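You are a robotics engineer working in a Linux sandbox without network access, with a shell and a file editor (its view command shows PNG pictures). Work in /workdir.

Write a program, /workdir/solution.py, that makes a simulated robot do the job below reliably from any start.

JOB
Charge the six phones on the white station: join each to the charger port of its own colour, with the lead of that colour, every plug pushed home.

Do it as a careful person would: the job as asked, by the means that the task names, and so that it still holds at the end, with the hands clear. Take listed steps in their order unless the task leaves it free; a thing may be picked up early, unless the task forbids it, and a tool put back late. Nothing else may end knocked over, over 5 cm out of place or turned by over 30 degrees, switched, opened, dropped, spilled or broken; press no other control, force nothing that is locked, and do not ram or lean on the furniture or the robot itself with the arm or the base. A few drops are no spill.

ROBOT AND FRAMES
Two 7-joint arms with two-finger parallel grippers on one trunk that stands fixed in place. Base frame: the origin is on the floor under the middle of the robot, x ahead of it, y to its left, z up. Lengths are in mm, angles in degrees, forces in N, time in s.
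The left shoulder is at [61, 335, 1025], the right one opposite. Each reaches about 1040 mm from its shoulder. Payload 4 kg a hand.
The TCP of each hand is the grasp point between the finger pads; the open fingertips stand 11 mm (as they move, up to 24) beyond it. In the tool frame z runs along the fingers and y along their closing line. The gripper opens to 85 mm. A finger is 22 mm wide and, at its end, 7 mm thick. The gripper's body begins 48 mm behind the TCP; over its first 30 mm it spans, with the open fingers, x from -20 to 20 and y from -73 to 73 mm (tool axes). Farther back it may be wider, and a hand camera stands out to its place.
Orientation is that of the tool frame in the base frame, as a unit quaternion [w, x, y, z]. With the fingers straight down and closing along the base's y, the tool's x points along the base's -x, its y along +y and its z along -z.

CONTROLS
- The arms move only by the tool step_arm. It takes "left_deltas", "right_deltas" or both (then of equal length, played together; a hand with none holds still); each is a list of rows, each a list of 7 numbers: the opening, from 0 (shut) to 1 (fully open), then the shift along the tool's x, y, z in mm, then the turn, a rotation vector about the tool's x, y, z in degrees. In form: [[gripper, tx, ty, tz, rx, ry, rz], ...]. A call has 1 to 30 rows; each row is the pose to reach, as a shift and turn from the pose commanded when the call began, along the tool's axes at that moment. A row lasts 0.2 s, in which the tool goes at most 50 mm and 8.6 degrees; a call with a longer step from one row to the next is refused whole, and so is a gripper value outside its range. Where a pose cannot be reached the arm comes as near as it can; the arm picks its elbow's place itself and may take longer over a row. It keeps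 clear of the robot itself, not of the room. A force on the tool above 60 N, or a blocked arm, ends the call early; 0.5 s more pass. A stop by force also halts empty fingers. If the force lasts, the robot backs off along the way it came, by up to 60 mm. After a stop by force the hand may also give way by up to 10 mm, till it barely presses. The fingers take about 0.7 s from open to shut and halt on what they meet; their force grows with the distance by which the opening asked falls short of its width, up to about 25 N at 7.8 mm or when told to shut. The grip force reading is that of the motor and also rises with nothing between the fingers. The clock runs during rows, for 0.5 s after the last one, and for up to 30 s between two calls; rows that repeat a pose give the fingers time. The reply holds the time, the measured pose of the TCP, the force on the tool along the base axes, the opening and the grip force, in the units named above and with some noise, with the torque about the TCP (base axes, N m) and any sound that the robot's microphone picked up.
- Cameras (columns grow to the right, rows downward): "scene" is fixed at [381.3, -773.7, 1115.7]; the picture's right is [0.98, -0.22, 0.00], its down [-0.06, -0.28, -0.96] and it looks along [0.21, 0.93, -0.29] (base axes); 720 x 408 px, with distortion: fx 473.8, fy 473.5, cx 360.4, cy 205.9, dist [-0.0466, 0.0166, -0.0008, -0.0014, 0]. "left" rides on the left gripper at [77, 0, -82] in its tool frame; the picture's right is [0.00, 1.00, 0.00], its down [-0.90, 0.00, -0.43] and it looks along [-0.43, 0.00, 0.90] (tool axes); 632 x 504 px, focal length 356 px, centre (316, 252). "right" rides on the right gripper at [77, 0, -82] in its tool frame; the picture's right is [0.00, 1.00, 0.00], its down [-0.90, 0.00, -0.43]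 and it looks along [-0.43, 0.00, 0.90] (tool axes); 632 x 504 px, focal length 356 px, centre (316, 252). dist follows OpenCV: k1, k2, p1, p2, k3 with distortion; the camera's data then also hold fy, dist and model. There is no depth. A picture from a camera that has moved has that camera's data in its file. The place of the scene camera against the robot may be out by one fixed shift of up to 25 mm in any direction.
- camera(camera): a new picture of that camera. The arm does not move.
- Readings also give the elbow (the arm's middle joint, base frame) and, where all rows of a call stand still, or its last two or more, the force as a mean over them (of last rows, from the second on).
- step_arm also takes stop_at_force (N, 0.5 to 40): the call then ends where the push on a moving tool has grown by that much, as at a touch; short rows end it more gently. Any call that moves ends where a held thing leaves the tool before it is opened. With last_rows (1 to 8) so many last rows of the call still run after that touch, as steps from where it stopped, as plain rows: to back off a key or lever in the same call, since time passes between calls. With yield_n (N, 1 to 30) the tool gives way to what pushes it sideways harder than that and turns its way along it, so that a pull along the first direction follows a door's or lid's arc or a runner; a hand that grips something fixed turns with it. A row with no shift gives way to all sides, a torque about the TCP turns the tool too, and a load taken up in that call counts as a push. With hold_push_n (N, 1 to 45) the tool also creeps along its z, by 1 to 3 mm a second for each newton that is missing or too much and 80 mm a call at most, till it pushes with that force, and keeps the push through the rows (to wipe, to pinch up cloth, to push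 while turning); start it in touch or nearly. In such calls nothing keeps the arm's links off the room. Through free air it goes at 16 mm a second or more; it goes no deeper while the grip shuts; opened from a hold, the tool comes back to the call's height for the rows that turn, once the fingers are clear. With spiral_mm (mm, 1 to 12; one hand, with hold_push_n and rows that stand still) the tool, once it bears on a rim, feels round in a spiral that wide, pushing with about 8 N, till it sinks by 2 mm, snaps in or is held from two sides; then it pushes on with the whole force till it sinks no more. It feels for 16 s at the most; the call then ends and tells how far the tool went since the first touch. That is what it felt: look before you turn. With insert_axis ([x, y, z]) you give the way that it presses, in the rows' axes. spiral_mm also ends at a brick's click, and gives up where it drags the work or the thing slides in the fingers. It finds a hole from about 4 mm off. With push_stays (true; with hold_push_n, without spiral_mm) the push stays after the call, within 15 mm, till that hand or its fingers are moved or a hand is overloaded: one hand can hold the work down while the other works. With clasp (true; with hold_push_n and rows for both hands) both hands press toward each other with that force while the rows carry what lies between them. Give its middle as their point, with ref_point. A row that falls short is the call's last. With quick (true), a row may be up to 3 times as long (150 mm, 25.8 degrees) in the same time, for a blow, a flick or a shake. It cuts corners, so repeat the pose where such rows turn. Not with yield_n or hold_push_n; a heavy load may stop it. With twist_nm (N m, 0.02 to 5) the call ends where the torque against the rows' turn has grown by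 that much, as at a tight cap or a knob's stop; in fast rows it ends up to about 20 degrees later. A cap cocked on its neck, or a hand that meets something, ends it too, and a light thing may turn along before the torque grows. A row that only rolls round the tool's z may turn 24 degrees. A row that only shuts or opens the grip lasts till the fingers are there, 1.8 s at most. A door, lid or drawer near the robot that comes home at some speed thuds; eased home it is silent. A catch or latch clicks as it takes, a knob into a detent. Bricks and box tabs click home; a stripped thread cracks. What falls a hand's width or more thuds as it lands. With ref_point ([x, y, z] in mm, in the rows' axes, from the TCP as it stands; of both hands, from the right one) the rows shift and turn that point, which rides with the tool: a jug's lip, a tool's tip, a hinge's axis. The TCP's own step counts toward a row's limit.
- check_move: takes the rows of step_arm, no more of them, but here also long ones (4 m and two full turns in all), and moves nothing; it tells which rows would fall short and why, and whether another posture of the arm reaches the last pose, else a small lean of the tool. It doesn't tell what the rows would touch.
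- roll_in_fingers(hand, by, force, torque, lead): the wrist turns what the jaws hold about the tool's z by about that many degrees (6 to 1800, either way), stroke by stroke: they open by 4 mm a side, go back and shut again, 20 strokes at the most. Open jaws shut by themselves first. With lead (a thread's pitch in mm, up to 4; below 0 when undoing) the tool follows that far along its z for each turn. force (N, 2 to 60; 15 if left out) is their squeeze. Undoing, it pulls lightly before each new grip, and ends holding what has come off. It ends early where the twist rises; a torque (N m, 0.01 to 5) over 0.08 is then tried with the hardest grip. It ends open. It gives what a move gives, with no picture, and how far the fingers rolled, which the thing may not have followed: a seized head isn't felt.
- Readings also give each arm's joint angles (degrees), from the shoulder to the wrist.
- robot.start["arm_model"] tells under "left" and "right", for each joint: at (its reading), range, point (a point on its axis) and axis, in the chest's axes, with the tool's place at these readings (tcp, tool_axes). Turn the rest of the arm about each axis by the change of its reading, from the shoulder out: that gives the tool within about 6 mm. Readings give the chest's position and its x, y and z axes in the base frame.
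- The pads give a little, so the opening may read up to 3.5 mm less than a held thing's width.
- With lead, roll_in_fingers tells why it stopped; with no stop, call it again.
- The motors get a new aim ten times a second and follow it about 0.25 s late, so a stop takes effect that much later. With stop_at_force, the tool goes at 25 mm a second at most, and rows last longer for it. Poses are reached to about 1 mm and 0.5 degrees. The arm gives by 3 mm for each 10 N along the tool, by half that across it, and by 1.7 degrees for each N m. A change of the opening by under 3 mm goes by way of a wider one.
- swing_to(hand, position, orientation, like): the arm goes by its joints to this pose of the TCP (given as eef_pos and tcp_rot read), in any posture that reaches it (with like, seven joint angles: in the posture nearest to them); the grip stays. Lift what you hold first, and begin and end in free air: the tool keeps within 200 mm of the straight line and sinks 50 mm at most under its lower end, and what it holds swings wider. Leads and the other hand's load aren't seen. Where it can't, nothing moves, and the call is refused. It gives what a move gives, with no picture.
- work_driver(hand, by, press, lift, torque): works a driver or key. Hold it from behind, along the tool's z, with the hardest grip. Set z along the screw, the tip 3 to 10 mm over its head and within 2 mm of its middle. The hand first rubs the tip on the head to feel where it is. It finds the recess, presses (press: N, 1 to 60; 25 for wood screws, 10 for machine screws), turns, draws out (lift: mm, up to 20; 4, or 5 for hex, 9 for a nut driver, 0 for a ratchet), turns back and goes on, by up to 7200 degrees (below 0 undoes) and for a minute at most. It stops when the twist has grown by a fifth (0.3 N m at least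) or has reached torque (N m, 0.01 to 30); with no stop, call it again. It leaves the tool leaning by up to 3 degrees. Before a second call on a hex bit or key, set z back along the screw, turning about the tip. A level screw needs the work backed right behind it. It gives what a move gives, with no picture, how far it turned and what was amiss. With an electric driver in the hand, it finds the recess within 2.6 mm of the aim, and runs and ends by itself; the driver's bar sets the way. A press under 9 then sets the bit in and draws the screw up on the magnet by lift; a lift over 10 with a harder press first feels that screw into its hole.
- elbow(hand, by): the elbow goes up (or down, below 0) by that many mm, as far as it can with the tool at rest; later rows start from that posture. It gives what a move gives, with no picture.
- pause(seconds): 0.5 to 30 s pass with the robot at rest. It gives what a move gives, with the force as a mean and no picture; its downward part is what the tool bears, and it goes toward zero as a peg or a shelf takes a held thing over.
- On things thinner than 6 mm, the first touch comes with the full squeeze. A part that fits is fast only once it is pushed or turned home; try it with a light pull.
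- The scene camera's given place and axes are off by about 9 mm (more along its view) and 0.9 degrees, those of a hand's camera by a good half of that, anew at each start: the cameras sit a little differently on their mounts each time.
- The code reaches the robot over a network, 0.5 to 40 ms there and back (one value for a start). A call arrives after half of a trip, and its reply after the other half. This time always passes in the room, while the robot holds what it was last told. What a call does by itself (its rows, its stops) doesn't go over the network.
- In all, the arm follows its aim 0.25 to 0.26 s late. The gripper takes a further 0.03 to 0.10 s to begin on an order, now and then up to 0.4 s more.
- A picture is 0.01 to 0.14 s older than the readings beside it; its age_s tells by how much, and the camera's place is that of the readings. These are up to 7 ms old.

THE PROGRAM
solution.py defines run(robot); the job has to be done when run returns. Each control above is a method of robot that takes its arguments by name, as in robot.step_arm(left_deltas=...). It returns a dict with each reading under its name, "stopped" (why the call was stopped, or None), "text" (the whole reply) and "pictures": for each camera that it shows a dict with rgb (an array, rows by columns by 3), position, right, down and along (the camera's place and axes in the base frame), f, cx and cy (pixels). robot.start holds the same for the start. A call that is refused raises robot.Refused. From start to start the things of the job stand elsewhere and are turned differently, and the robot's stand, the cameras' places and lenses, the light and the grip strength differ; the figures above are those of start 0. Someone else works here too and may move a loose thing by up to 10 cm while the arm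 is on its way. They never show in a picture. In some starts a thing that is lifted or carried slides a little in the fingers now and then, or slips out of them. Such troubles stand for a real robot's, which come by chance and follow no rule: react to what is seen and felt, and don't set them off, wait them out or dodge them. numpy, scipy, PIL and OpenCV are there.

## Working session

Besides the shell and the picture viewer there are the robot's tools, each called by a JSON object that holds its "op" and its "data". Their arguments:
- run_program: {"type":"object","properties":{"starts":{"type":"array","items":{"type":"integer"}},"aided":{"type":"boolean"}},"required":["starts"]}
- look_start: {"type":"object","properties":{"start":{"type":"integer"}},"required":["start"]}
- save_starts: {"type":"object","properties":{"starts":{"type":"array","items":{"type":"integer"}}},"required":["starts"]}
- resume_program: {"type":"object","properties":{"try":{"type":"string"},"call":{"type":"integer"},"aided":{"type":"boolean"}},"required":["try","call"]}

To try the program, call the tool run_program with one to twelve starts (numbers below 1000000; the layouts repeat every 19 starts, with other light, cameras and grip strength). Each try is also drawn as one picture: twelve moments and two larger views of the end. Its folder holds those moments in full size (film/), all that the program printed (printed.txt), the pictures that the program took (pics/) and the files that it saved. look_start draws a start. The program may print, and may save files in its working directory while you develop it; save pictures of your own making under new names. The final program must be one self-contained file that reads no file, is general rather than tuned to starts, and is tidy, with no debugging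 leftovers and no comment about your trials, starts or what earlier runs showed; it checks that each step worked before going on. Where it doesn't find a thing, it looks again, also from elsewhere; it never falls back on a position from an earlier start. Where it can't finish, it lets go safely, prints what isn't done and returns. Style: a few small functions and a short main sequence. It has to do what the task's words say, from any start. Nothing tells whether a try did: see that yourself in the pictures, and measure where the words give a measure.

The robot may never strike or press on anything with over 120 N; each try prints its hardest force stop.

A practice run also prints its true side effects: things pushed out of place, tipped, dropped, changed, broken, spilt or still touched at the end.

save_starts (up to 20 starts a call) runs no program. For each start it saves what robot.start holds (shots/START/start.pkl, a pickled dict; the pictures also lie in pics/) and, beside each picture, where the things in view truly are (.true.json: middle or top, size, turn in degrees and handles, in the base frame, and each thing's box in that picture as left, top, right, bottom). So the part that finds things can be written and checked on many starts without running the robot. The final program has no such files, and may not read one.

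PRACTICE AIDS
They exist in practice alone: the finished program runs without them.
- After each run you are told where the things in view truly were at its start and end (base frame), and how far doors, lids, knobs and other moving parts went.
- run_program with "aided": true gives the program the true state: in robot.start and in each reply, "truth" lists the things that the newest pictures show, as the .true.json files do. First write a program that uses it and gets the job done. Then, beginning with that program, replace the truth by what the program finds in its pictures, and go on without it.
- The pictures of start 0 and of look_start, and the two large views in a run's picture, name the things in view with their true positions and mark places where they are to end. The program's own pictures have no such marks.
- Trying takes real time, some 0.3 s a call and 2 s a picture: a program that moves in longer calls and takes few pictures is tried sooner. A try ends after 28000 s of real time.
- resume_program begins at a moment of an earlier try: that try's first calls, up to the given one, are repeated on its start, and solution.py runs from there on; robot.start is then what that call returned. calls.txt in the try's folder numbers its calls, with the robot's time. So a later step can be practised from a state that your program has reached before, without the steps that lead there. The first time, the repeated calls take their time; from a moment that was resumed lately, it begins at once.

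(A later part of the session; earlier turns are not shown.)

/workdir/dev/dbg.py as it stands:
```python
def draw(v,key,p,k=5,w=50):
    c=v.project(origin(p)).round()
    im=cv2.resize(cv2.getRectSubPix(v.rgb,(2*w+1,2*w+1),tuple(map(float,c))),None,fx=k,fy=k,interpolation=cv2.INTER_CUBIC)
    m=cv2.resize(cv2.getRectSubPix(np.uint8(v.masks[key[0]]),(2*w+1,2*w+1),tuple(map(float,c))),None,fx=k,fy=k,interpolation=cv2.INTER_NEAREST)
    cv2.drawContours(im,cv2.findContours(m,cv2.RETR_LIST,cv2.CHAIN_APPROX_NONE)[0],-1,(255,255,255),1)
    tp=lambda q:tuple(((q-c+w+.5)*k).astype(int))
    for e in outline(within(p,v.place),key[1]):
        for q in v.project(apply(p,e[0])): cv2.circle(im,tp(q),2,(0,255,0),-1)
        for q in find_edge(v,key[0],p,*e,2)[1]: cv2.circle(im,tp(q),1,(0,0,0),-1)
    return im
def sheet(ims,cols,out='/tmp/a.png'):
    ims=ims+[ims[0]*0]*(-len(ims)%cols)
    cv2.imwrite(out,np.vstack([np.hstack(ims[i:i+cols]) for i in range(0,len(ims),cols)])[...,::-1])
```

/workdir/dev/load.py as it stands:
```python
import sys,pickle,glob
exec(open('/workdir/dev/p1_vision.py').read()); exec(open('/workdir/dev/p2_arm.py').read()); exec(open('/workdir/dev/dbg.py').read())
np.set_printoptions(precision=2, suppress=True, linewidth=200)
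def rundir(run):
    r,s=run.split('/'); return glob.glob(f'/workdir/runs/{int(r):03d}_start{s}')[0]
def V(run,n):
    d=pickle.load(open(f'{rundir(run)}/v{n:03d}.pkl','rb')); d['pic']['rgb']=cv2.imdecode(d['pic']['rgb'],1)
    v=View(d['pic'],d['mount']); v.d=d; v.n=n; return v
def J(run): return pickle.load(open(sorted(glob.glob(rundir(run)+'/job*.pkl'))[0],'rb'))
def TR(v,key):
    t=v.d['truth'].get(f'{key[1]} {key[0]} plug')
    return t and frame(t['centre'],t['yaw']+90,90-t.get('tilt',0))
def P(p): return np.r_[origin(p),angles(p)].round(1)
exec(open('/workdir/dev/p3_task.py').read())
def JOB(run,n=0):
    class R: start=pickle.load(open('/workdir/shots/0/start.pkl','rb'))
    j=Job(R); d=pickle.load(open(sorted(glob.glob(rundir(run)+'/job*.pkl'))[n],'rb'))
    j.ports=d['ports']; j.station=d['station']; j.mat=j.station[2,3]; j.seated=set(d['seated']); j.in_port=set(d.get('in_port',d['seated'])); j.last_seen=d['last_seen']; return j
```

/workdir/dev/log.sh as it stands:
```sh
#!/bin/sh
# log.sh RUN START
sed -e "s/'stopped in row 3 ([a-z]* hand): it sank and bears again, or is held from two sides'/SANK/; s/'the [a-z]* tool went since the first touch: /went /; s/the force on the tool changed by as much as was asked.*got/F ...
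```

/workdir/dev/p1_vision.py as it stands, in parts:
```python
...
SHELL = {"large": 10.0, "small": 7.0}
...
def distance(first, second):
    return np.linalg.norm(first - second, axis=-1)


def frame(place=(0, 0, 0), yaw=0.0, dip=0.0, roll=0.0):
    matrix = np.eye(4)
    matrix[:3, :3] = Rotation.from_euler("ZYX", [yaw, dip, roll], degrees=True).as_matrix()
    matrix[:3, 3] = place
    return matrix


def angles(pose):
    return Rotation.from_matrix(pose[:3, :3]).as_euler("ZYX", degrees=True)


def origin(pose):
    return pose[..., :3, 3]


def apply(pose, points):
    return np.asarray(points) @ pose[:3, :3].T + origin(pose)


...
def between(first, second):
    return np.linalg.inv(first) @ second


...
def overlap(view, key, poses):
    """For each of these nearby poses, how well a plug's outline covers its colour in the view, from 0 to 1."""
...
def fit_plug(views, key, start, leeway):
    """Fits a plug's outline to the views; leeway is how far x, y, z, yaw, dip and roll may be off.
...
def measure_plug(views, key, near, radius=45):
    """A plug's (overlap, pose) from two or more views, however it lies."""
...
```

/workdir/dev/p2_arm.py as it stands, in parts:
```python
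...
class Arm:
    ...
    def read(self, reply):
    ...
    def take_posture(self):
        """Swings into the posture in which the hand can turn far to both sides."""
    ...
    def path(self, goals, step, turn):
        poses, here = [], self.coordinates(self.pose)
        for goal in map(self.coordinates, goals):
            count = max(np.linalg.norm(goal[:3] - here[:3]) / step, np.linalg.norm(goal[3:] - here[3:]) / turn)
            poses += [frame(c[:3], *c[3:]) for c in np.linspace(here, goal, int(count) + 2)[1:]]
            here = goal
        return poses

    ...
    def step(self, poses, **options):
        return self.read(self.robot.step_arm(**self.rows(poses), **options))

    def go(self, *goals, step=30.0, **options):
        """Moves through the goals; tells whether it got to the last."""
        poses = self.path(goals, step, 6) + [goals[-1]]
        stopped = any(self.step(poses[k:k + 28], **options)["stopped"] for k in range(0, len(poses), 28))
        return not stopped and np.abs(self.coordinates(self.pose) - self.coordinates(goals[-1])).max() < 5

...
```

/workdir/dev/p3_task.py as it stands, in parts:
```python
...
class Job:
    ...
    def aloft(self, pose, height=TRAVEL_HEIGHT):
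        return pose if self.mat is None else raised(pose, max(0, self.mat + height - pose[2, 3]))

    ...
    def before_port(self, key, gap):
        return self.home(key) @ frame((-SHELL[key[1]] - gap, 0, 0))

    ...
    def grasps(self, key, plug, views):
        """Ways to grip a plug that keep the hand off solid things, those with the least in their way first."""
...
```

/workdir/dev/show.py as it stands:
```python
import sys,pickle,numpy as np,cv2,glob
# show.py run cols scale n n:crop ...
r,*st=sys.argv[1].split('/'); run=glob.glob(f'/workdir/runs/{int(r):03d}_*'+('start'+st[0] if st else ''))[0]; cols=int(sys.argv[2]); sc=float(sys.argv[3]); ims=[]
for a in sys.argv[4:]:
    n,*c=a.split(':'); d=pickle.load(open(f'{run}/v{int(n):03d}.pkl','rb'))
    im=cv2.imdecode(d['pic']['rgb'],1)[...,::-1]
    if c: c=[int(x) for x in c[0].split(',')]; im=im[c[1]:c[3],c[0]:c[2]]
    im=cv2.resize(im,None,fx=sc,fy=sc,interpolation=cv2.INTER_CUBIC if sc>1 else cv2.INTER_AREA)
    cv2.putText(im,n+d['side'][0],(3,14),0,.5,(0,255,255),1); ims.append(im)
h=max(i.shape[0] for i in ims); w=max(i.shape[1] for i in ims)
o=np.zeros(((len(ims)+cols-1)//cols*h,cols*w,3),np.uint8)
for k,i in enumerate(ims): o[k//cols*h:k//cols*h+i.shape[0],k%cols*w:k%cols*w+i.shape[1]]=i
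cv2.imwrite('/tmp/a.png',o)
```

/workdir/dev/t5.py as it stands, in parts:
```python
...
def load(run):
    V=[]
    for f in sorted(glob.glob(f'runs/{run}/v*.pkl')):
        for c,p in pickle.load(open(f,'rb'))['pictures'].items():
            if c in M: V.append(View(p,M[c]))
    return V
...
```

```bash
cd /workdir && sh dev/log.sh 10 2 | grep check_move | cut -c1-200 | head -40; echo; sh dev/log.sh 10 8 | grep -v check_move| cut -c1-150; cat runs/010_start1/calls.txt | tail -8
```

```text
 # 68 109.7 check_move left hand would fall short: row 7 8 9 10 11 row 7: joint 5 at its end 1 is at the shoulder; short by 20 mm and 23 degrees; another posture of the arm reaches t
 # 69 109.7 check_move left hand would fall short: row 7 8 9 10 11 row 7: joint 5 at its end 1 is at the shoulder; short by 20 mm and 23 degrees; another posture of the arm reaches t
 # 70 109.7 check_move left hand would fall short: row 7 8 9 10 11 row 7: joint 5 at its end 1 is at the shoulder; short by 21 mm and 23 degrees; another posture of the arm reaches t
 # 71 109.7 check_move left hand would fall short: row 7 8 9 10 11 row 7: joint 5 at its end 1 is at the shoulder; short by 21 mm and 23 degrees; another posture of the arm reaches t
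 # 114 181.8 check_move left hand would fall short: row 7 8 9 10 11 row 7: joint 2 7 at its end 1 is at the shoulder; short by 12 mm and 14 degrees; another posture of the arm reache
 # 115 181.8 check_move left hand would fall short: row 7 8 9 10 11 row 7: joint 2 7 at its end 1 is at the shoulder; short by 12 mm and 14 degrees; another posture of the arm reache
 # 116 181.8 check_move left hand would fall short: row 7 8 9 10 11 row 7: joint 2 7 at its end 1 is at the shoulder; short by 12 mm and 15 degrees; another posture of the arm reache
 # 117 181.8 check_move left hand would fall short: row 10 11 row 10: joint 2 6 at its end 1 is at the shoulder; short by 9 mm and 0 degrees; no clear posture reaches the last pose from
 # 118 181.8 check_move left hand would fall short: row 6 7 8 9 10 11 12 row 6: joint 6 at its end 1 is at the shoulder; short by 20 mm and 30 degrees; no clear posture reaches the 
 # 119 181.8 check_move left hand would fall short: row 7 8 9 10 11 row 7: joint 2 7 at its end 1 is at the shoulder; short by 12 mm and 14 degrees; another posture of the arm reache
 # 120 181.8 check_move left hand would fall short: row 6 7 8 9 10 11 12 row 6: joint 6 at its end 1 is at the shoulder; short by 21 mm and 30 degrees; another posture of the arm re
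 # 121 181.8 check_move left hand would fall short: row 6 7 8 9 10 11 12 row 6: joint 6 at its end 1 is at the shoulder; short by 20 mm and 30 degrees; another posture of the arm re
 # 122 181.8 check_move left hand would fall short: row 7 8 9 10 11 row 7: joint 2 7 at its end 1 is at the shoulder; short by 12 mm and 15 degrees; another posture of the arm reache
 # 123 181.8 check_move left hand would fall short: row 6 7 8 9 10 11 12 row 6: joint 6 at its end 1 is at the shoulder; short by 21 mm and 30 degrees; another posture of the arm re
 # 145 218.4 check_move left hand would fall short: row 7 8 9 10 11 row 7: joint 2 7 at its end 1 is at the shoulder; short by 11 mm and 15 degrees; another posture of the arm reache
 # 146 218.4 check_move left hand would fall short: row 11 row 11: joint 2 6 at its end 1 is at the shoulder; short by 12 mm and 1 degrees; no clear posture reaches the last pose from he
 # 147 218.4 check_move left hand would fall short: row 7 8 9 10 11 row 7: joint 2 7 at its end 1 is at the shoulder; short by 12 mm and 15 degrees; another posture of the arm reache
 # 148 218.4 check_move left hand would fall short: row 7 8 9 10 11 row 7: joint 2 7 at its end 1 is at the shoulder; short by 11 mm and 15 degrees; another posture of the arm reache
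 # 149 218.4 check_move left hand would fall short: row 7 8 9 10 11 row 7: joint 2 7 at its end 1 is at the shoulder; short by 11 mm and 15 degrees; another posture of the arm reache
 # 150 218.4 check_move left hand would fall short: row 11 row 11: joint 2 6 at its end 1 is at the shoulder; short by 12 mm and 0 degrees; no clear posture reaches the last pose from he
 # 151 218.4 check_move left hand would fall short: row 11 row 11: joint 2 6 at its end 1 is at the shoulder; short by 12 mm and 1 degrees; no clear posture reaches the last pose from he
 # 152 218.4 check_move left hand would fall short: row 7 8 9 10 11 row 7: joint 2 7 at its end 1 is at the shoulder; short by 11 mm and 15 degrees; another posture of the arm reache
 # 153 218.4 check_move left hand would fall short: row 7 8 9 10 11 row 7: joint 2 7 at its end 1 is at the shoulder; short by 11 mm and 15 degrees; another posture of the arm reache
 # 154 218.4 check_move left hand would fall short: row 11 row 11: joint 2 6 at its end 1 is at the shoulder; short by 12 mm and 0 degrees; no clear posture reaches the last pose from he
 # 155 218.4 check_move left hand would fall short: row 6 7 8 9 10 11 12 row 6: joint 6 at its end 1 is at the shoulder; short by 19 mm and 29 degrees; no clear posture reaches the 
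 # 156 218.4 check_move left hand would fall short: row 6 7 8 9 10 11 12 row 6: joint 6 at its end 1 is at the shoulder; short by 19 mm and 29 degrees; no clear posture reaches the 
 # 157 218.4 check_move left hand would fall short: row 6 7 8 9 10 11 12 row 6: joint 6 at its end 1 is at the shoulder; short by 19 mm and 29 degrees; no clear posture reaches the 
 # 158 218.4 check_move left hand would fall short: row 6 7 8 9 10 11 12 row 6: joint 6 at its end 1 is at the shoulder; short by 19 mm and 29 degrees; no clear posture reaches the 
 # 159 218.4 check_move left hand would fall short: row 6 7 8 9 10 11 12 row 6: joint 6 at its end 1 is at the shoulder; short by 20 mm and 31 degrees; another posture of the arm re
 # 160 218.4 check_move left hand would fall short: row 6 7 8 9 10 11 12 row 6: joint 6 at its end 1 is at the shoulder; short by 20 mm and 31 degrees; another posture of the arm re
 # 161 218.4 check_move left hand would fall short: row 6 7 8 9 10 11 12 row 6: joint 6 at its end 1 is at the shoulder; short by 21 mm and 32 degrees; another posture of the arm re
 # 162 218.4 check_move left hand would fall short: row 6 7 8 9 10 11 12 row 6: joint 6 at its end 1 is at the shoulder; short by 21 mm and 32 degrees; another posture of the arm re
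 # 163 218.4 check_move left hand would fall short: row 7 8 9 10 11 row 7: joint 2 7 at its end 1 is at the shoulder; short by 12 mm and 15 degrees; no clear posture reaches the last
 # 164 218.4 check_move left hand would fall short: row 7 8 9 10 11 row 7: joint 2 7 at its end 1 is at the shoulder; short by 11 mm and 15 degrees; another posture of the arm reache
 # 492 824.9 check_move left hand would fall short: row 7 8 9 10 11 12 row 7: joint 5 7 at its end 1 is at the shoulder; short by 25 mm and 27 degrees; another posture of the arm re
 # 493 824.9 check_move left hand would fall short: row 7 8 9 10 11 12 row 7: joint 5 7 at its end 1 is at the shoulder; short by 25 mm and 27 degrees; another posture of the arm re
 # 494 824.9 check_move left hand would fall short: row 7 8 9 10 11 12 row 7: joint 5 7 at its end 1 is at the shoulder; short by 24 mm and 27 degrees; another posture of the arm re
 # 495 824.9 check_move left hand would fall short: row 7 8 9 10 11 12 row 7: joint 5 7 at its end 1 is at the shoulder; short by 24 mm and 27 degrees; another posture of the arm re
 # 496 824.9 check_move left hand would fall short: row 6 7 8 9 10 11 row 6: joint 5 7 at its end 1 is at the shoulder; short by 5 mm and 6 degrees; another posture of the arm reach
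 # 497 824.9 check_move left hand would fall short: row 6 7 8 9 10 11 row 6: joint 5 7 at its end 1 is at the shoulder; short by 5 mm and 6 degrees; another posture of the arm reach

posture -48.3 23.2 -76.5 89.6 -157.1 -85.2 -29.1
posture -48.8 23.4 -77.2 89.8 -157. -85. -29.1
4 t=28.6 v=0 survey
survey 16 12 0.11780283219120236 599.63 69.83 767.43 0.05 0. 0. 
61 t=92 v=18 plug_in red small
 measure 19 20 red large 0.76 571. 144. 763.3 99.4 -13.6 24.6 525 144 772 90 0
 measure 19 20 21 red small 0.87 565.4 142.2 771.1 89.6 1.8 -1.9 565 141 771 90 0
 grip left np.float6420.5 0 True -5 -0. -7. 2. short 0.5 12.5
 hold -0.1 3 -0.6
 # 81 133.8 went 6.3 -0.5 1.3 heard: snap SANK
 pushed True -1.1
83 t=136.8 v=22 plug_in red large
 measure 23 24 25 red large 0.92 517.3 168.3 772.3 -89.5 -0.3 -1.7 518 168 772 -89 0
 grip left np.float6424 0 True -5 -0. -7. 2. short 0.1 16.1
 hold -0.9 2 -0.2
 # 103 179.4 went 7.3 -0.7 1.3 heard: snap SANK
 pushed True 0.1
105 t=182.9 v=26 plug_in yellow small
 measure 27 28 yellow large 0.77 495.2 -70.3 767.2 92.2 -3.8 90.7 453 -69 772 90 0
 lay out at 539.69 4.77 767.43 40.0
 measure 27 28 29 yellow small 0.92 493.2 -71. 771.4 90.5 -0. -2.1 493 -72 771 90 0
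 grip right np.float6420.5 0 True -1 -1. -15. 2. short 0.5 12.2
 hold -0.5 1 -0.2
 # 128 239.8 went 7.1 -0.2 1.7 heard: snap SANK
 pushed True -1.4
130 t=242.6 v=30 plug_in yellow large
 measure 31 32 33 yellow large 0.93 551.4 2.5 773.3 -94.8 -0.8 -1.9 552 2 772 -95 0
 # 143 force left -2 1.1 3.3 551.5 5.4 793.1
 # 144 force left -0.7 0.8 3.9 552.9 4.8 793.6
 grip left np.float6424 0 True -6 -0. -7. 2. short -0.1 15.8
 hold -1.9 3 -0.7
 # 151 285.4 went 8.2 0 1.3 heard: snap SANK
 pushed True -0.0
153 t=288.9 v=34 plug_in purple large
 measure 35 36 purple small 0.79 521.6 -71.4 778.4 92.1 -2.9 2.9 565 -72 771 90 0
 measure 35 36 37 purple large 0.92 525.2 -69.1 772. 90.1 0.3 -0.2 525 -69 772 90 0
 grip left np.float6424 0 True -6 -0. -7. 0. short 0.3 16.0
 hold -1.1 0 -0.1
 # 173 326.4 went 8.3 -0.3 1.4 heard: snap SANK
 pushed True -0.2
175 t=329.6 v=38 plug_in purple small
 measure 39 40 41 purple small 0.9 558.9 -65.4 771.1 47.6 0.8 -0.9 558 -66 771 48 0
 grip left np.float6420.5 0 True -5 -0. -7. 1. short 0.4 12.3
 hold -0.1 2 0.6
 # 195 360.5 went 6.9 -0.4 1.4 heard: snap SANK
 pushed True -1.2
197 t=363.6 v=42 plug_in orange large
 measure 43 44 45 orange large 0.92 453. 143.8 772.3 90.3 0.1 0.1 
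 grip left np.float6424 0 True 0 0. -7. -0. short 0.2 16.0
 hold -0.4 1 -0.1
 # 217 406 went 6.6 1.1 0.2 heard: snap SANK
 pushed True -0.4
219 t=409.2 v=46 plug_in orange small
 measure 47 48 49 orange small 0.88 490.5 123.3 771.5 88.7 0.5 -1.9 
 grip left np.float6420.5 0 True -4 -1. -15. 2. short 0.4 12.3
 hold -0.2 2 -0.3
 # 239 442 went 6.9 -0.7 1.5 heard: snap SANK
 pushed True -0.6
241 t=444.6 v=50 plug_in pink large
 lay out at 474.38 344.71 767.43 40.0
 measure 51 52 53 pink large 0.88 453.1 356.9 772.1 90.2 0.4 -0.3 453 357 772 90 0
 grip left np.float6424 0 True -6 -0. -7. 0. short 0.1 16.0
 hold -1.1 0 -1.0
 # 263 498.7 went 7.7 -0.4 1.4 heard: snap SANK
 pushed True -0.9
265 t=502.1 v=54 plug_in blue small
 measure 55 56 blue large 0.79 570.3 356.6 763.9 98.9 -13.5 29.2 525 357 772 90 0
 lay out at 509.38 344.74 767.43 40.0
 measure 55 56 57 blue small 0.88 565.3 355.2 771.2 89.3 1.7 -3.5 565 354 771 90 0
 grip left np.float6420.5 0 True -4 -0. -7. 4. short 0.3 12.6
 hold -0.3 4 -0.0
 # 287 558.1 went 6.9 -0.8 1.3 heard: snap SANK
 pushed True -1.5
289 t=561.2 v=58 plug_in blue large
 measure 59 60 61 blue large 0.91 511.2 349.4 771.9 73.8 1.3 -4.2 511 350 772 74 2
 grip left np.float6424 0 True 2 -3. -35. 5. short 0 16.1
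 # 336 602.4 left hand out of reach approached as far as the arm can: row 16 row 16: joint 1 at its end 1 is at the shoulder; short by 21 mm and 5 deg
SETBACK blue large the hand was stopped on its way
336 t=602.4 v=61 recover blue large
 set down at 554.62 74.78 767.43 17.721734204839763
347 t=612.9 v=62 plug_in blue large
 measure 63 64 65 blue large 0.92 555.4 76.2 774.7 -11.2 14.2 0.7 555 76 775 -11 14
 grip right np.float6424 0 True -3 0. -7. -1. short -0 15.9
 hold -0.1 1 -0.2
 # 369 649.7 went 7.4 0.6 1.5 heard: snap SANK
 pushed True -0.7
371 t=653 v=66 plug_in pink small
 measure 67 68 69 pink small 0.89 460.8 350.1 772.2 88.7 0. -0.1 461 349 771 88 0
 # 412 691.5 "stopped in row 16 left hand: FORCE"
 grip left np.float6420.5 0 True -3 -0. -25. 0. short -0 12.2
 # 415 696.6 left hand out of reach approached as far as the arm can: row 5 row 5: joint 1 7 at its end 1 is at the shoulder; short by 7 mm and 7 degr
SETBACK pink small the hand was stopped on its way
415 t=696.6 v=69 recover pink small
 set down at 474.4 314.71 767.43 7.678726908759554
422 t=706.2 v=70 plug_in pink small
 measure 71 72 73 pink small 0.91 469.8 319.6 774. 69.6 0.8 -26.3 469 319 774 70 0
 grip right np.float6420.5 0 True 4 -3. -15. 14. short -0.1 12.7
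 hold 0.4 3 0.8
 # 464 747.9 went 7.7 0.3 2.5 heard: snap SANK
 pushed True -1.1
 inspect orange small -1.5750000000000122
 inspect purple large -0.9000000000000146
 inspect purple small -1.5250000000000123
 inspect orange large -1.2000000000000135
 inspect pink small -1.4500000000000126
 inspect blue large -1.5000000000000124
 inspect pink large -1.050000000000014
 inspect blue small -1.600000000000012
 inspect red large -0.025000000000017675
 inspect yellow small -1.5750000000000122
 inspect yellow large -0.17500000000001714
 inspect red small -1.4000000000000128
real 2158 sim 786.8 pics 87
31 52.5 s step_arm
32 52.5 s camera
33 52.6 s check_move
34 55.6 s step_arm
35 55.6 s camera
36 59.8 s step_arm
37 59.8 s check_move
38 63.1 s step_arm
```

```bash
cd /workdir && python3 dev/show.py 10/2 3 0.8 19 20 21 60 61 92
```

```text
(no output)
```

View /tmp/a.png

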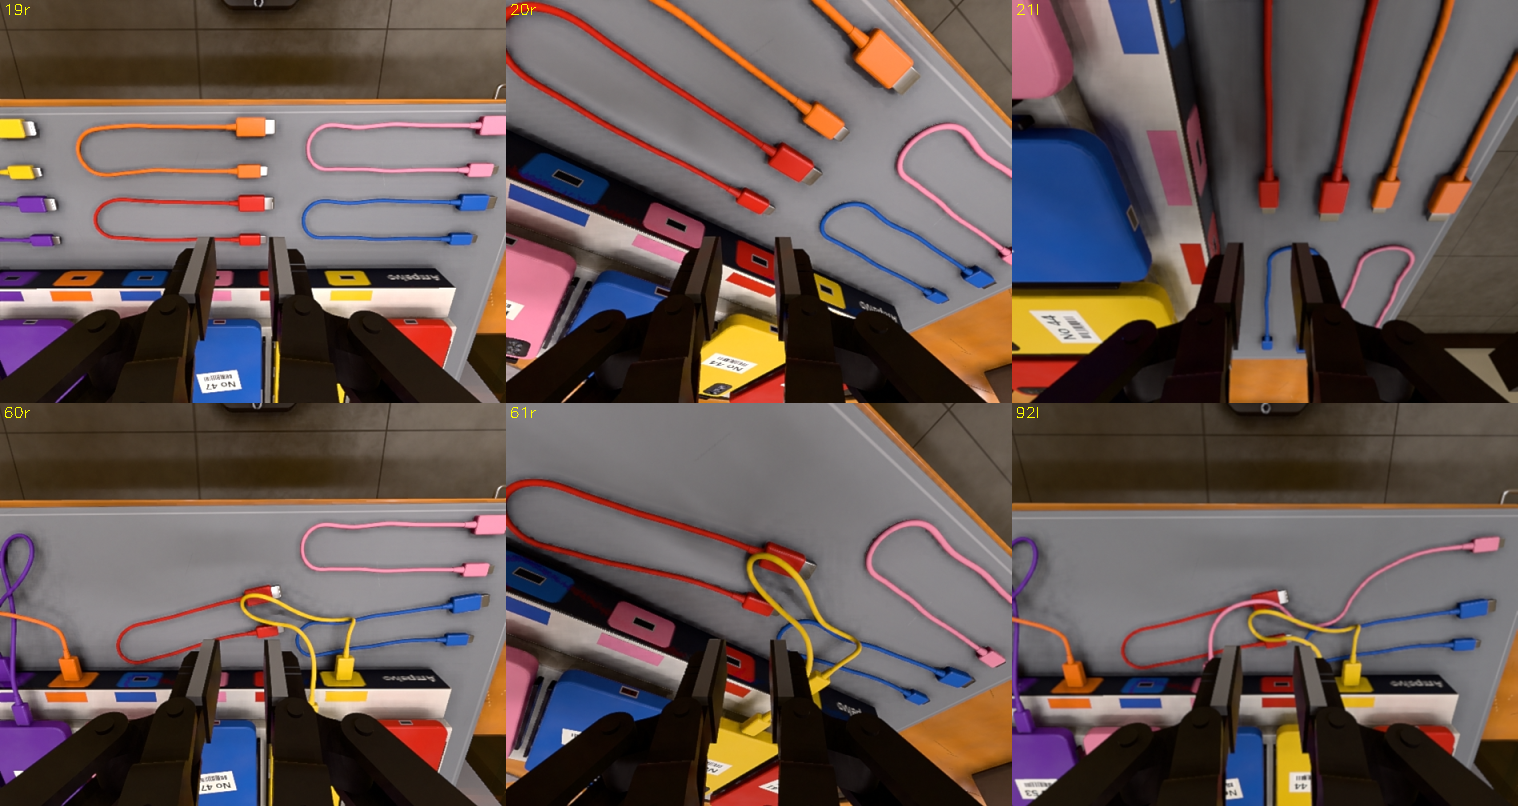

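```bash
cd /workdir && ls runs/010_start2 | head -30; ls runs/010_start2/pics | head; cat runs/010_start2/pics/$(ls runs/010_start2/pics | grep json | head -1); python3 -c "
import pickle,numpy as np
np.set_printoptions(precision=2,suppress=True)
s=pickle.load(open('shots/0/start.pkl','rb'))
for h in ('left','right'):
    m=s['arm_model'][h]
    for k,v in m.items(): print(h,k,np.array(v).tolist())
"; grep check_move runs/010_start2/printed.txt | head -3
```

```text
calls.txt
film
film.png
job0054.pkl
job0079.pkl
job0086.pkl
job0100.pkl
job0107.pkl
job0131.pkl
job0138.pkl
job0172.pkl
job0179.pkl
job0204.pkl
job0226.pkl
job0248.pkl
job0270.pkl
job0292.pkl
job0294.pkl
job0304.pkl
job0326.pkl
job0358.pkl
job0360.pkl
job0392.pkl
job0394.pkl
job0421.pkl
job0428.pkl
job0452.pkl
job0482.pkl
job0484.pkl
job0515.pkl
000_left.json
000_left.png
000_right.json
000_right.png
000_scene.json
000_scene.png
009_right.json
009_right.png
013_right.json
013_right.png
{"position": [365.6, 123.5, 1178.1], "right": [0.0002, 1.0, -0.0003], "down": [0.9024, -0.0, 0.4308], "along": [0.4308, -0.0003, -0.9024], "f": 356.2, "cx": 316.0, "cy": 252.0, "age_s": 0.076}left at [10.32, 14.18, -19.5, 75.25, 4.7, 91.34, 150.85]
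left range [[-175.0, 175.0], [-126.0, 126.0], [-175.0, 175.0], [2.0, 145.0], [-175.0, 175.0], [-117.0, 117.0], [-175.0, 175.0]]
left point [[60.0, 330.0, -128.4], [61.0, 335.3, 0.0], [112.8, 332.3, 204.0], [160.4, 317.5, 408.5], [339.3, 210.5, 413.9], [431.7, 158.7, 416.3], [431.6, 158.6, 248.9]]
left axis [[0.0, 0.0, -1.0], [0.1791, 0.9838, 0.0], [0.2411, -0.0439, 0.9695], [0.4873, 0.8694, -0.0818], [0.873, -0.4871, 0.0234], [0.4872, 0.8733, 0.0], [0.0, 0.0, -1.0]]
left slides [False, False, False, False, False, False, False]
left tcp [431.6, 158.6, 106.8]
left tool_axes [[-1.0, 0.0001, 0.0], [0.0001, 1.0, 0.0], [0.0, 0.0, -1.0]]
right at [-49.17, 38.28, -90.36, 93.07, 38.32, 87.78, 136.94]
right range [[-175.0, 175.0], [-126.0, 126.0], [-175.0, 175.0], [2.0, 145.0], [-175.0, 175.0], [-117.0, 117.0], [-175.0, 175.0]]
right point [[60.0, -330.0, -128.4], [55.9, -333.5, 0.0], [136.3, -436.3, 165.2], [218.2, -531.1, 334.3], [367.2, -385.3, 330.3], [444.5, -312.9, 326.2], [444.5, -312.8, 158.8]]
right axis [[0.0, 0.0, 1.0], [0.7566, 0.6539, 0.0], [-0.405, 0.4687, -0.785], [-0.5181, 0.5898, 0.6194], [-0.7306, -0.6817, 0.0381], [-0.6822, 0.7312, -0.0002], [-0.0006, -0.0002, 1.0]]
right slides [False, False, False, False, False, False, False]
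right tcp [444.6, -312.7, 16.7]
right tool_axes [[-1.0, 0.0007, -0.0006], [0.0007, 1.0, 0.0002], [0.0006, 0.0002, -1.0]]
   # 68 109.7 check_move ['left hand would fall short: row 7, 8, 9, 10, 11 (row 7: joint 5 at its end (1 is at the shoulder); short by 20.0 mm and 23.0 degrees; another posture of the arm reaches t']
   # 69 109.7 check_move ['left hand would fall short: row 7, 8, 9, 10, 11 (row 7: joint 5 at its end (1 is at the shoulder); short by 20.0 mm and 23.0 degrees; another posture of the arm reaches t']
   # 70 109.7 check_move ['left hand would fall short: row 7, 8, 9, 10, 11 (row 7: joint 5 at its end (1 is at the shoulder); short by 21.0 mm and 23.0 degrees; another posture of the arm reaches t']
```

```bash
cd /workdir && cat > dev/t9.py <<'E'
exec(open('/workdir/dev/load.py').read())
import json
out={}
for run,N in (('10/2',21),('10/1',10),('10/8',21)):
    L=[]
    for n in range(1,N+1):
        d=pickle.load(open(f'{rundir(run)}/v{n:03d}.pkl','rb'))
        L.append((d['side'],P(d['hand']).tolist()))
    out[run]=L
print(out['10/1'])
src=open('dev/p1_vision.py').read()+open('dev/p2_arm.py').read()+f'''
np.set_printoptions(precision=0, suppress=True, linewidth=200)
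L={out['10/2']!r}
def run(robot):
    arms={{s:Arm(robot,s) for s in ('right','left')}}
    for a in arms.values(): a.take_posture(); print('rest',a.joints)
    last=None
    for s,c in L:
        a=arms[s]
        if last and last is not a: last.go(last.rest); print('   rest',last.side,last.joints)
        last=a
        ok=a.go(frame(c[:3],*c[3:])); print(s[0],np.array(c),ok,a.joints)
    a.go(a.rest); print(a.joints)
    for k in range(3):
        a.step([a.pose]*10); print('still',a.joints)
'''
open('solution.py','w').write(src)
E
python3 dev/t9.py
```

```text
[('right', [485.1, -240.3, 960.5, 0.1, -19.7, 0.2]), ('right', [493.1, -78.3, 957.6, 0.2, -19.9, -0.4]), ('left', [488.7, 242.7, 959.3, 0.2, -20.3, 0.1]), ('left', [489.7, 80.4, 960.8, -0.3, -19.8, 0.3]), ('left', [647.5, 22.3, 902.9, 40.2, -25.0, -0.3]), ('left', [650.8, 7.3, 899.0, 0.0, -15.0, 28.0]), ('left', [618.2, 61.4, 893.8, -0.1, -34.7, -0.1]), ('left', [674.9, 59.4, 919.4, 0.5, -0.2, -0.0]), ('left', [653.1, 110.2, 899.6, -0.2, -15.0, -27.8]), ('left', [644.7, 97.4, 900.6, -40.3, -24.9, -0.4])]
```

{"op": "run_program", "data": {"starts": [2], "aided": true}}

```text
start 2: the program ran to its end; ended at 100 s after 32 calls; force stops 0; side effects: none; picture: runs/011_start2/film.png
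truly, at the start (base frame, mm): red lead middle [585.0, -113.0, 770.0]; large red plug middle [564.0, -19.0, 772.0], turned 0.0 degrees; small red plug middle [604.0, -22.0, 771.0], turned 0.0 degrees; yellow lead middle [514.0, -327.0, 770.0]; large yellow plug middle [494.0, -233.0, 772.0], turned 0.0 degrees; small yellow plug middle [534.0, -236.0, 771.0], turned 0.0 degrees; blue lead middle [583.0, 99.0, 770.0]; large blue plug middle [563.0, 194.0, 772.0], turned 0.0 degrees; small blue plug middle [603.0, 191.0, 771.0], turned 0.0 degrees; pink lead middle [511.0, 99.0, 770.0]; large pink plug middle [491.0, 193.0, 772.0], turned 0.0 degrees; small pink plug middle [531.0, 190.0, 771.0], turned 0.0 degrees; purple lead middle [586.0, -326.0, 770.0]; large purple plug middle [566.0, -232.0, 772.0], turned 0.0 degrees; small purple plug middle [606.0, -235.0, 771.0], turned 0.0 degrees; orange lead middle [513.0, -114.0, 770.0]
truly, at the end (base frame, mm): red lead middle [585.0, -113.0, 770.0]; large red plug middle [564.0, -19.0, 772.0], turned 0.0 degrees; small red plug middle [604.0, -22.0, 771.0], turned 0.0 degrees; yellow lead middle [514.0, -327.0, 770.0]; large yellow plug middle [494.0, -233.0, 772.0], turned 0.0 degrees; small yellow plug middle [534.0, -236.0, 771.0], turned 0.0 degrees; blue lead middle [583.0, 99.0, 770.0]; large blue plug middle [563.0, 194.0, 772.0], turned 0.0 degrees; small blue plug middle [603.0, 191.0, 771.0], turned 0.0 degrees; pink lead middle [511.0, 99.0, 770.0]; large pink plug middle [491.0, 193.0, 772.0], turned 0.0 degrees; small pink plug middle [531.0, 190.0, 771.0], turned 0.0 degrees; purple lead middle [586.0, -326.0, 770.0]; large purple plug middle [566.0, -232.0, 772.0], turned 0.0 degrees; small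 purple plug middle [606.0, -235.0, 771.0], turned 0.0 degrees; orange lead middle [513.0, -114.0, 770.0]
posture [ -49.   23.  -77.   90. -157.  -85.  -29.]
rest [ -91.   23.  -98.  104. -155.  -71.  -11.]
posture [ -49.   23.  -77.   90. -157.  -85.  -29.]
rest [ -91.   22.  -97.  104. -155.  -71.  -11.]
r [ 490. -239.  960.   -0.  -20.    0.] True [ -31.   22.  -61.  113. -138.  -44.  -54.]
r [490. -81. 960.   0. -20.  -0.] True [   1.   30.  -54.  101. -132.  -56.  -75.]
   rest right [ -91.   24.  -99.  104. -154.  -71.  -13.]
l [490. 240. 962.  -0. -20.   0.] True [ -32.   22.  -62.  113. -138.  -44.  -53.]
l [491.  80. 959.   0. -20.   0.] True [   1.   30.  -54.  102. -131.  -55.  -76.]
l [609.  60. 902.  40. -25.   0.] True [  22.   49.  -33.   72. -127.  -72. -106.]
l [616.  49. 899.   0. -15.  28.] True [  29.   60.  -34.   52. -123.  -92.  -63.]
l [581.  98. 891.  -0. -35.   0.] True [  10.   36.  -35.  109.  -96.  -40. -104.]
l [640.  99. 918.   0.   0.   0.] True [   2.   59.  -56.   53. -135.  -86.  -44.]
l [616. 150. 898.   0. -15. -28.] True [ -32.   58.  -71.   93. -134.  -42.  -39.]
l [609. 136. 902. -40. -25.   0.] True [ -24.   52.  -68.   96. -119.  -46.  -23.]
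   rest left [ -89.   29. -103.  104. -148.  -74.  -20.]
r [ 608. -188.  902.   40.  -25.    0.] True [ -30.   49.  -66.   98. -125.  -42.  -14.]
r [ 617. -202.  899.    0.  -15.   28.] True [ -38.   56.  -68.   93. -143.  -41.  -28.]
r [ 581. -151.  891.    0.  -35.   -0.] True [  24.   28.   -4.  115. -106.  -18.  -96.]
r [ 641. -150.  918.    0.   -0.   -0.] True [   2.   52.  -39.   58. -150.  -79.  -34.]
r [ 616. -101.  900.   -0.  -15.  -28.] True [  27.   53.  -23.   63. -131.  -83.  -61.]
r [ 610. -114.  901.  -40.  -25.   -0.] True [  23.   42.  -20.   80. -136.  -62. -100.]
r [ 536. -273.  942.   -0.    5.   -0.] True [ -19.   39.  -45.   83. -154.  -74.  -28.]
r [536.  87. 942.   0.   5.  -0.] True [  29.   59.  -40.   39. -151.  -93.  -52.]
r [535. -22. 941.   0.   5.   0.] True [  13.   49.  -43.   63. -152.  -82.  -50.]
r [578. -40. 863.  35. -15.   0.] True [   3.   48.  -46.   88. -135.  -47.  -27.]
   rest right [ -95.    6.  -83.  104. -176.  -65.   11.]
l [606. -36. 853.  90. -15.   0.] True [  34.   72.  -32.   22. -139. -100. -136.]
[ -90.   28. -102.  105. -150.  -73.  -18.]
still [ -90.   28. -102.  105. -150.  -73.  -18.]
still [ -90.   28. -102.  105. -150.  -73.  -18.]
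still [ -90.   28. -102.  105. -150.  -73.  -18.]
```

```bash
cd /workdir && cat > dev/t9.py <<'E'
exec(open('/workdir/dev/load.py').read())
j=JOB('10/2',1)
key=('red','small')
v=V('10/2',21)
plug=frame((604.3,-20.8,772.4),89.9,1.2,-1.6)
arm=j.arms[1]; arm.pose=v.d['hand']; print(P(arm.pose))
print({k:P(p) for k,p in j.last_seen.items() if k[0]=='red'})
print({k:p for k,p in j.ports.items()})
routes=list(j.routes(key,plug,V('10/2',19)))
g=j.grasps(key,plug,[v])[0]
route=routes[0]
ends = [j.before_port(key, -SHELL[key[1]] - 8)] if route else []
way=[j.aloft(g.hand), g.hand] + [pose @ between(plug, g.hand) for pose in route + ends]
for p in arm.path(way,250,45): print(P(p), distance(apply(p,arm.wrist),arm.shoulder))
print(arm.span)
E
python3 dev/t9.py
```

```text
[605.9 -35.7 852.6  90.3 -15.4   0.2]
{('red', 'small'): array([605.1, -20.6, 771.7,  90.5,  -0.6, 148.3]), ('red', 'large'): array([565.3, -19.1, 771.7,  91.1,  -0. ,  -0. ])}
{('red', 'large'): array([639.28,   9.56, 788.36]), ('red', 'small'): array([661.15, 127.43, 824.16]), ('orange', 'large'): array([ 640.56, -194.75,  788.14]), ('orange', 'small'): array([ 664.43, -313.04,  823.59]), ('yellow', 'large'): array([638.66,  77.48, 788.55]), ('yellow', 'small'): array([661.97,  39.78, 823.95]), ('blue', 'large'): array([ 640.1 , -126.58,  788.26]), ('blue', 'small'): array([662.56, -48.32, 823.93]), ('purple', 'large'): array([ 641.02, -262.97,  788.09]), ('purple', 'small'): array([ 663.88, -224.71,  823.74]), ('pink', 'large'): array([639.67, -58.5 , 788.29]), ('pink', 'small'): array([ 663.18, -136.43,  823.87])}
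[604.3 -25.2 892.7  89.9  -5.8   0. ] 692.3504341071455
[604.3 -25.2 793.1  89.9  -5.8   0. ] 673.9652963763091
[604.3 -25.2 866.4  89.9  -5.8   0. ] 686.13412282096
[605.3  50.6 866.3  45.   -6.4   0.8] 626.9423532782041
[606.3 126.5 866.2   0.2  -7.    1.6] 571.8680463742147
[606.3 126.5 844.7   0.2  -7.    1.6] 566.6557581682894
[653.3 126.8 844.7   0.2  -7.    1.6] 608.9987829643953
735.2512461151462
```

```bash
cd /workdir && cat dev/dbg.py; cat > dev/t9.py <<'E'
exec(open('/workdir/dev/load.py').read())
for run,ns,key in (('10/2',(101,102,103),('blue','small')),('10/2',(19,20),('red','small')),('10/8',(59,60),('blue','large')),('10/2',(60,61),('red','small'))):
    vs=[V(run,n) for n in ns]; t=TR(vs[-1],key)
    print(run,ns,P(t))
    s,p=measure_plug(vs,key,origin(t),12); print('  meas',round(s,3),P(p))
    for roll in (-40,0,40,90):
        q=fit_plug(vs,key,frame(origin(p),angles(t)[0],0,roll),[9,9,9,20,20,20]); print('  ',roll,np.ravel([overlap(v,key,q[None]) for v in vs]),P(q))
E
python3 dev/t9.py; python3 dev/show.py 10/2 3 0.8 101 102 103
```

```text
def draw(v,key,p,k=5,w=50):
    c=v.project(origin(p)).round()
    im=cv2.resize(cv2.getRectSubPix(v.rgb,(2*w+1,2*w+1),tuple(map(float,c))),None,fx=k,fy=k,interpolation=cv2.INTER_CUBIC)
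    m=cv2.resize(cv2.getRectSubPix(np.uint8(v.masks[key[0]]),(2*w+1,2*w+1),tuple(map(float,c))),None,fx=k,fy=k,interpolation=cv2.INTER_NEAREST)
    cv2.drawContours(im,cv2.findContours(m,cv2.RETR_LIST,cv2.CHAIN_APPROX_NONE)[0],-1,(255,255,255),1)
    tp=lambda q:tuple(((q-c+w+.5)*k).astype(int))
    for e in outline(within(p,v.place),key[1]):
        for q in v.project(apply(p,e[0])): cv2.circle(im,tp(q),2,(0,255,0),-1)
        for q in find_edge(v,key[0],p,*e,2)[1]: cv2.circle(im,tp(q),1,(0,0,0),-1)
    return im
def sheet(ims,cols,out='/tmp/a.png'):
    ims=ims+[ims[0]*0]*(-len(ims)%cols)
    cv2.imwrite(out,np.vstack([np.hstack(ims[i:i+cols]) for i in range(0,len(ims),cols)])[...,::-1])
10/2 (101, 102, 103) [603. 191. 771.  93.   0.   0.]
  meas 0.843 [603.1 193.1 772.6  94.5  -2.4 147. ]
   -40 [0.83 0.85 0.69] [603.6 193.2 771.9  91.2   3.5  -1.1]
   0 [0.87 0.84 0.7 ] [603.5 193.3 771.8  91.1   3.1   0.9]
   40 [0.87 0.84 0.68] [603.6 193.2 771.8  91.5   2.    3. ]
   90 [0.91 0.85 0.58] [604.5 193.  769.9  94.2   0.   98.4]
10/2 (19, 20) [604. -22. 771.  90.   0.   0.]
  meas 0.914 [605.1 -20.6 771.7  90.5  -0.6 148.3]
   -40 [0.83 0.88] [604.8 -20.6 771.9  86.    7.1 -11.1]
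   0 [0.82 0.86] [604.8 -20.6 771.9  87.7   4.2  -5.8]
   40 [0.82 0.89] [605.2 -20.6 771.5  90.5  -0.2   1.8]
   90 [0.91 0.88] [605.2 -20.6 771.6  91.   -1.3 147.9]
10/8 (59, 60) [511. 350. 772.  74.   2.  -0.]
  meas 0.91 [511.5 349.2 770.6  74.    1.1 -10.4]
   -40 [0.9  0.89] [512.  349.1 770.   74.8  -0.1 -21.2]
   0 [0.93 0.88] [511.5 349.2 770.7  73.8   1.4  -7.2]
   40 [0.92 0.89] [511.6 349.2 770.9  73.6   1.9  -1.8]
   90 [0.92 0.89] [511.9 349.1 770.2  75.2  -0.7 154. ]
10/2 (60, 61) [594.   0. 771. 100.   0.   0.]
  meas 0.84 [594.2   1.9 771.9  95.2   6.6 -23.6]
   -40 [0.85 0.82] [594.2   1.8 771.9  95.8   5.6 -29.2]
   0 [0.81 0.79] [594.1   1.7 772.2 100.1  -0.4   1. ]
   40 [0.81 0.81] [594.2   1.5 772.2 102.5  -4.5   9.7]
   90 [0.85 0.8 ] [594.8   1.4 771.1  94.8   6.8  97.6]
```

View /tmp/a.png

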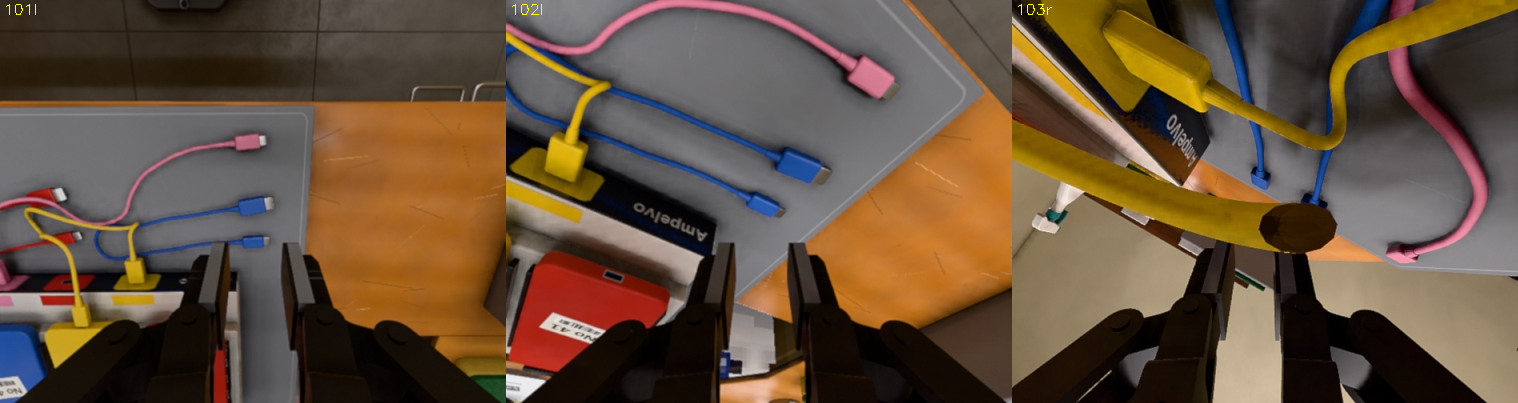

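```bash
cd /workdir && cp dev/p1_vision.py dev/p1_v10.py && cp dev/p3_task.py dev/p3_v10.py && cp dev/p2_arm.py dev/p2_v10.py && python3 - <<'E'
import json,glob,re,collections
seen={}
for d in sorted(glob.glob('shots/*'),key=lambda d:int(d.split('/')[1])):
    f=glob.glob(d+'/pics/*scene*.true.json')
    if not f: continue
    t=json.load(open(f[0])); t=t if isinstance(t,list) else t.get('things',t)
    for x in t:
        if x['name']=='small red plug': seen.setdefault(tuple(x['centre']),[]).append(d.split('/')[1])
for k,v in seen.items(): print(k,v)
E
cat > dev/ev.py <<'E'
exec(open('/workdir/dev/load.py').read())
import re,ast,multiprocessing as mp,time
def cases(runs):
    out=[]
    for run in runs:
        for l in open(rundir(run)+'/printed.txt'):
            m=re.match(r"\s*measure (\[.*?\]) (\(.*?\))",l)
            if m:
                ns,key=ast.literal_eval(m[1]),ast.literal_eval(m[2])
                if len(ns)==3: out.append((run,ns,key))
    return out
E
python3 -c "
exec(open('dev/ev.py').read())
print(len(cases(['8/0','8/2','8/11','10/0','10/2','10/8','10/11'])))"
```

```text
(654.0, -22.0, 771.0) ['0', '19']
(665.0, 41.0, 771.0) ['1']
(604.0, -22.0, 771.0) ['2', '21', '40']
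(655.0, -19.0, 771.0) ['3']
(650.0, 76.0, 771.0) ['4']
(665.0, 91.0, 771.0) ['5']
(555.0, -82.0, 771.0) ['6', '25']
(558.0, -27.0, 771.0) ['7']
(565.0, 141.0, 771.0) ['8']
(651.0, 115.0, 771.0) ['9']
(615.0, 91.0, 771.0) ['10', '14']
(665.0, -59.0, 771.0) ['11', '15', '30', '49']
(615.0, 41.0, 771.0) ['12', '16']
(615.0, -9.0, 771.0) ['13', '17', '18']
52
```

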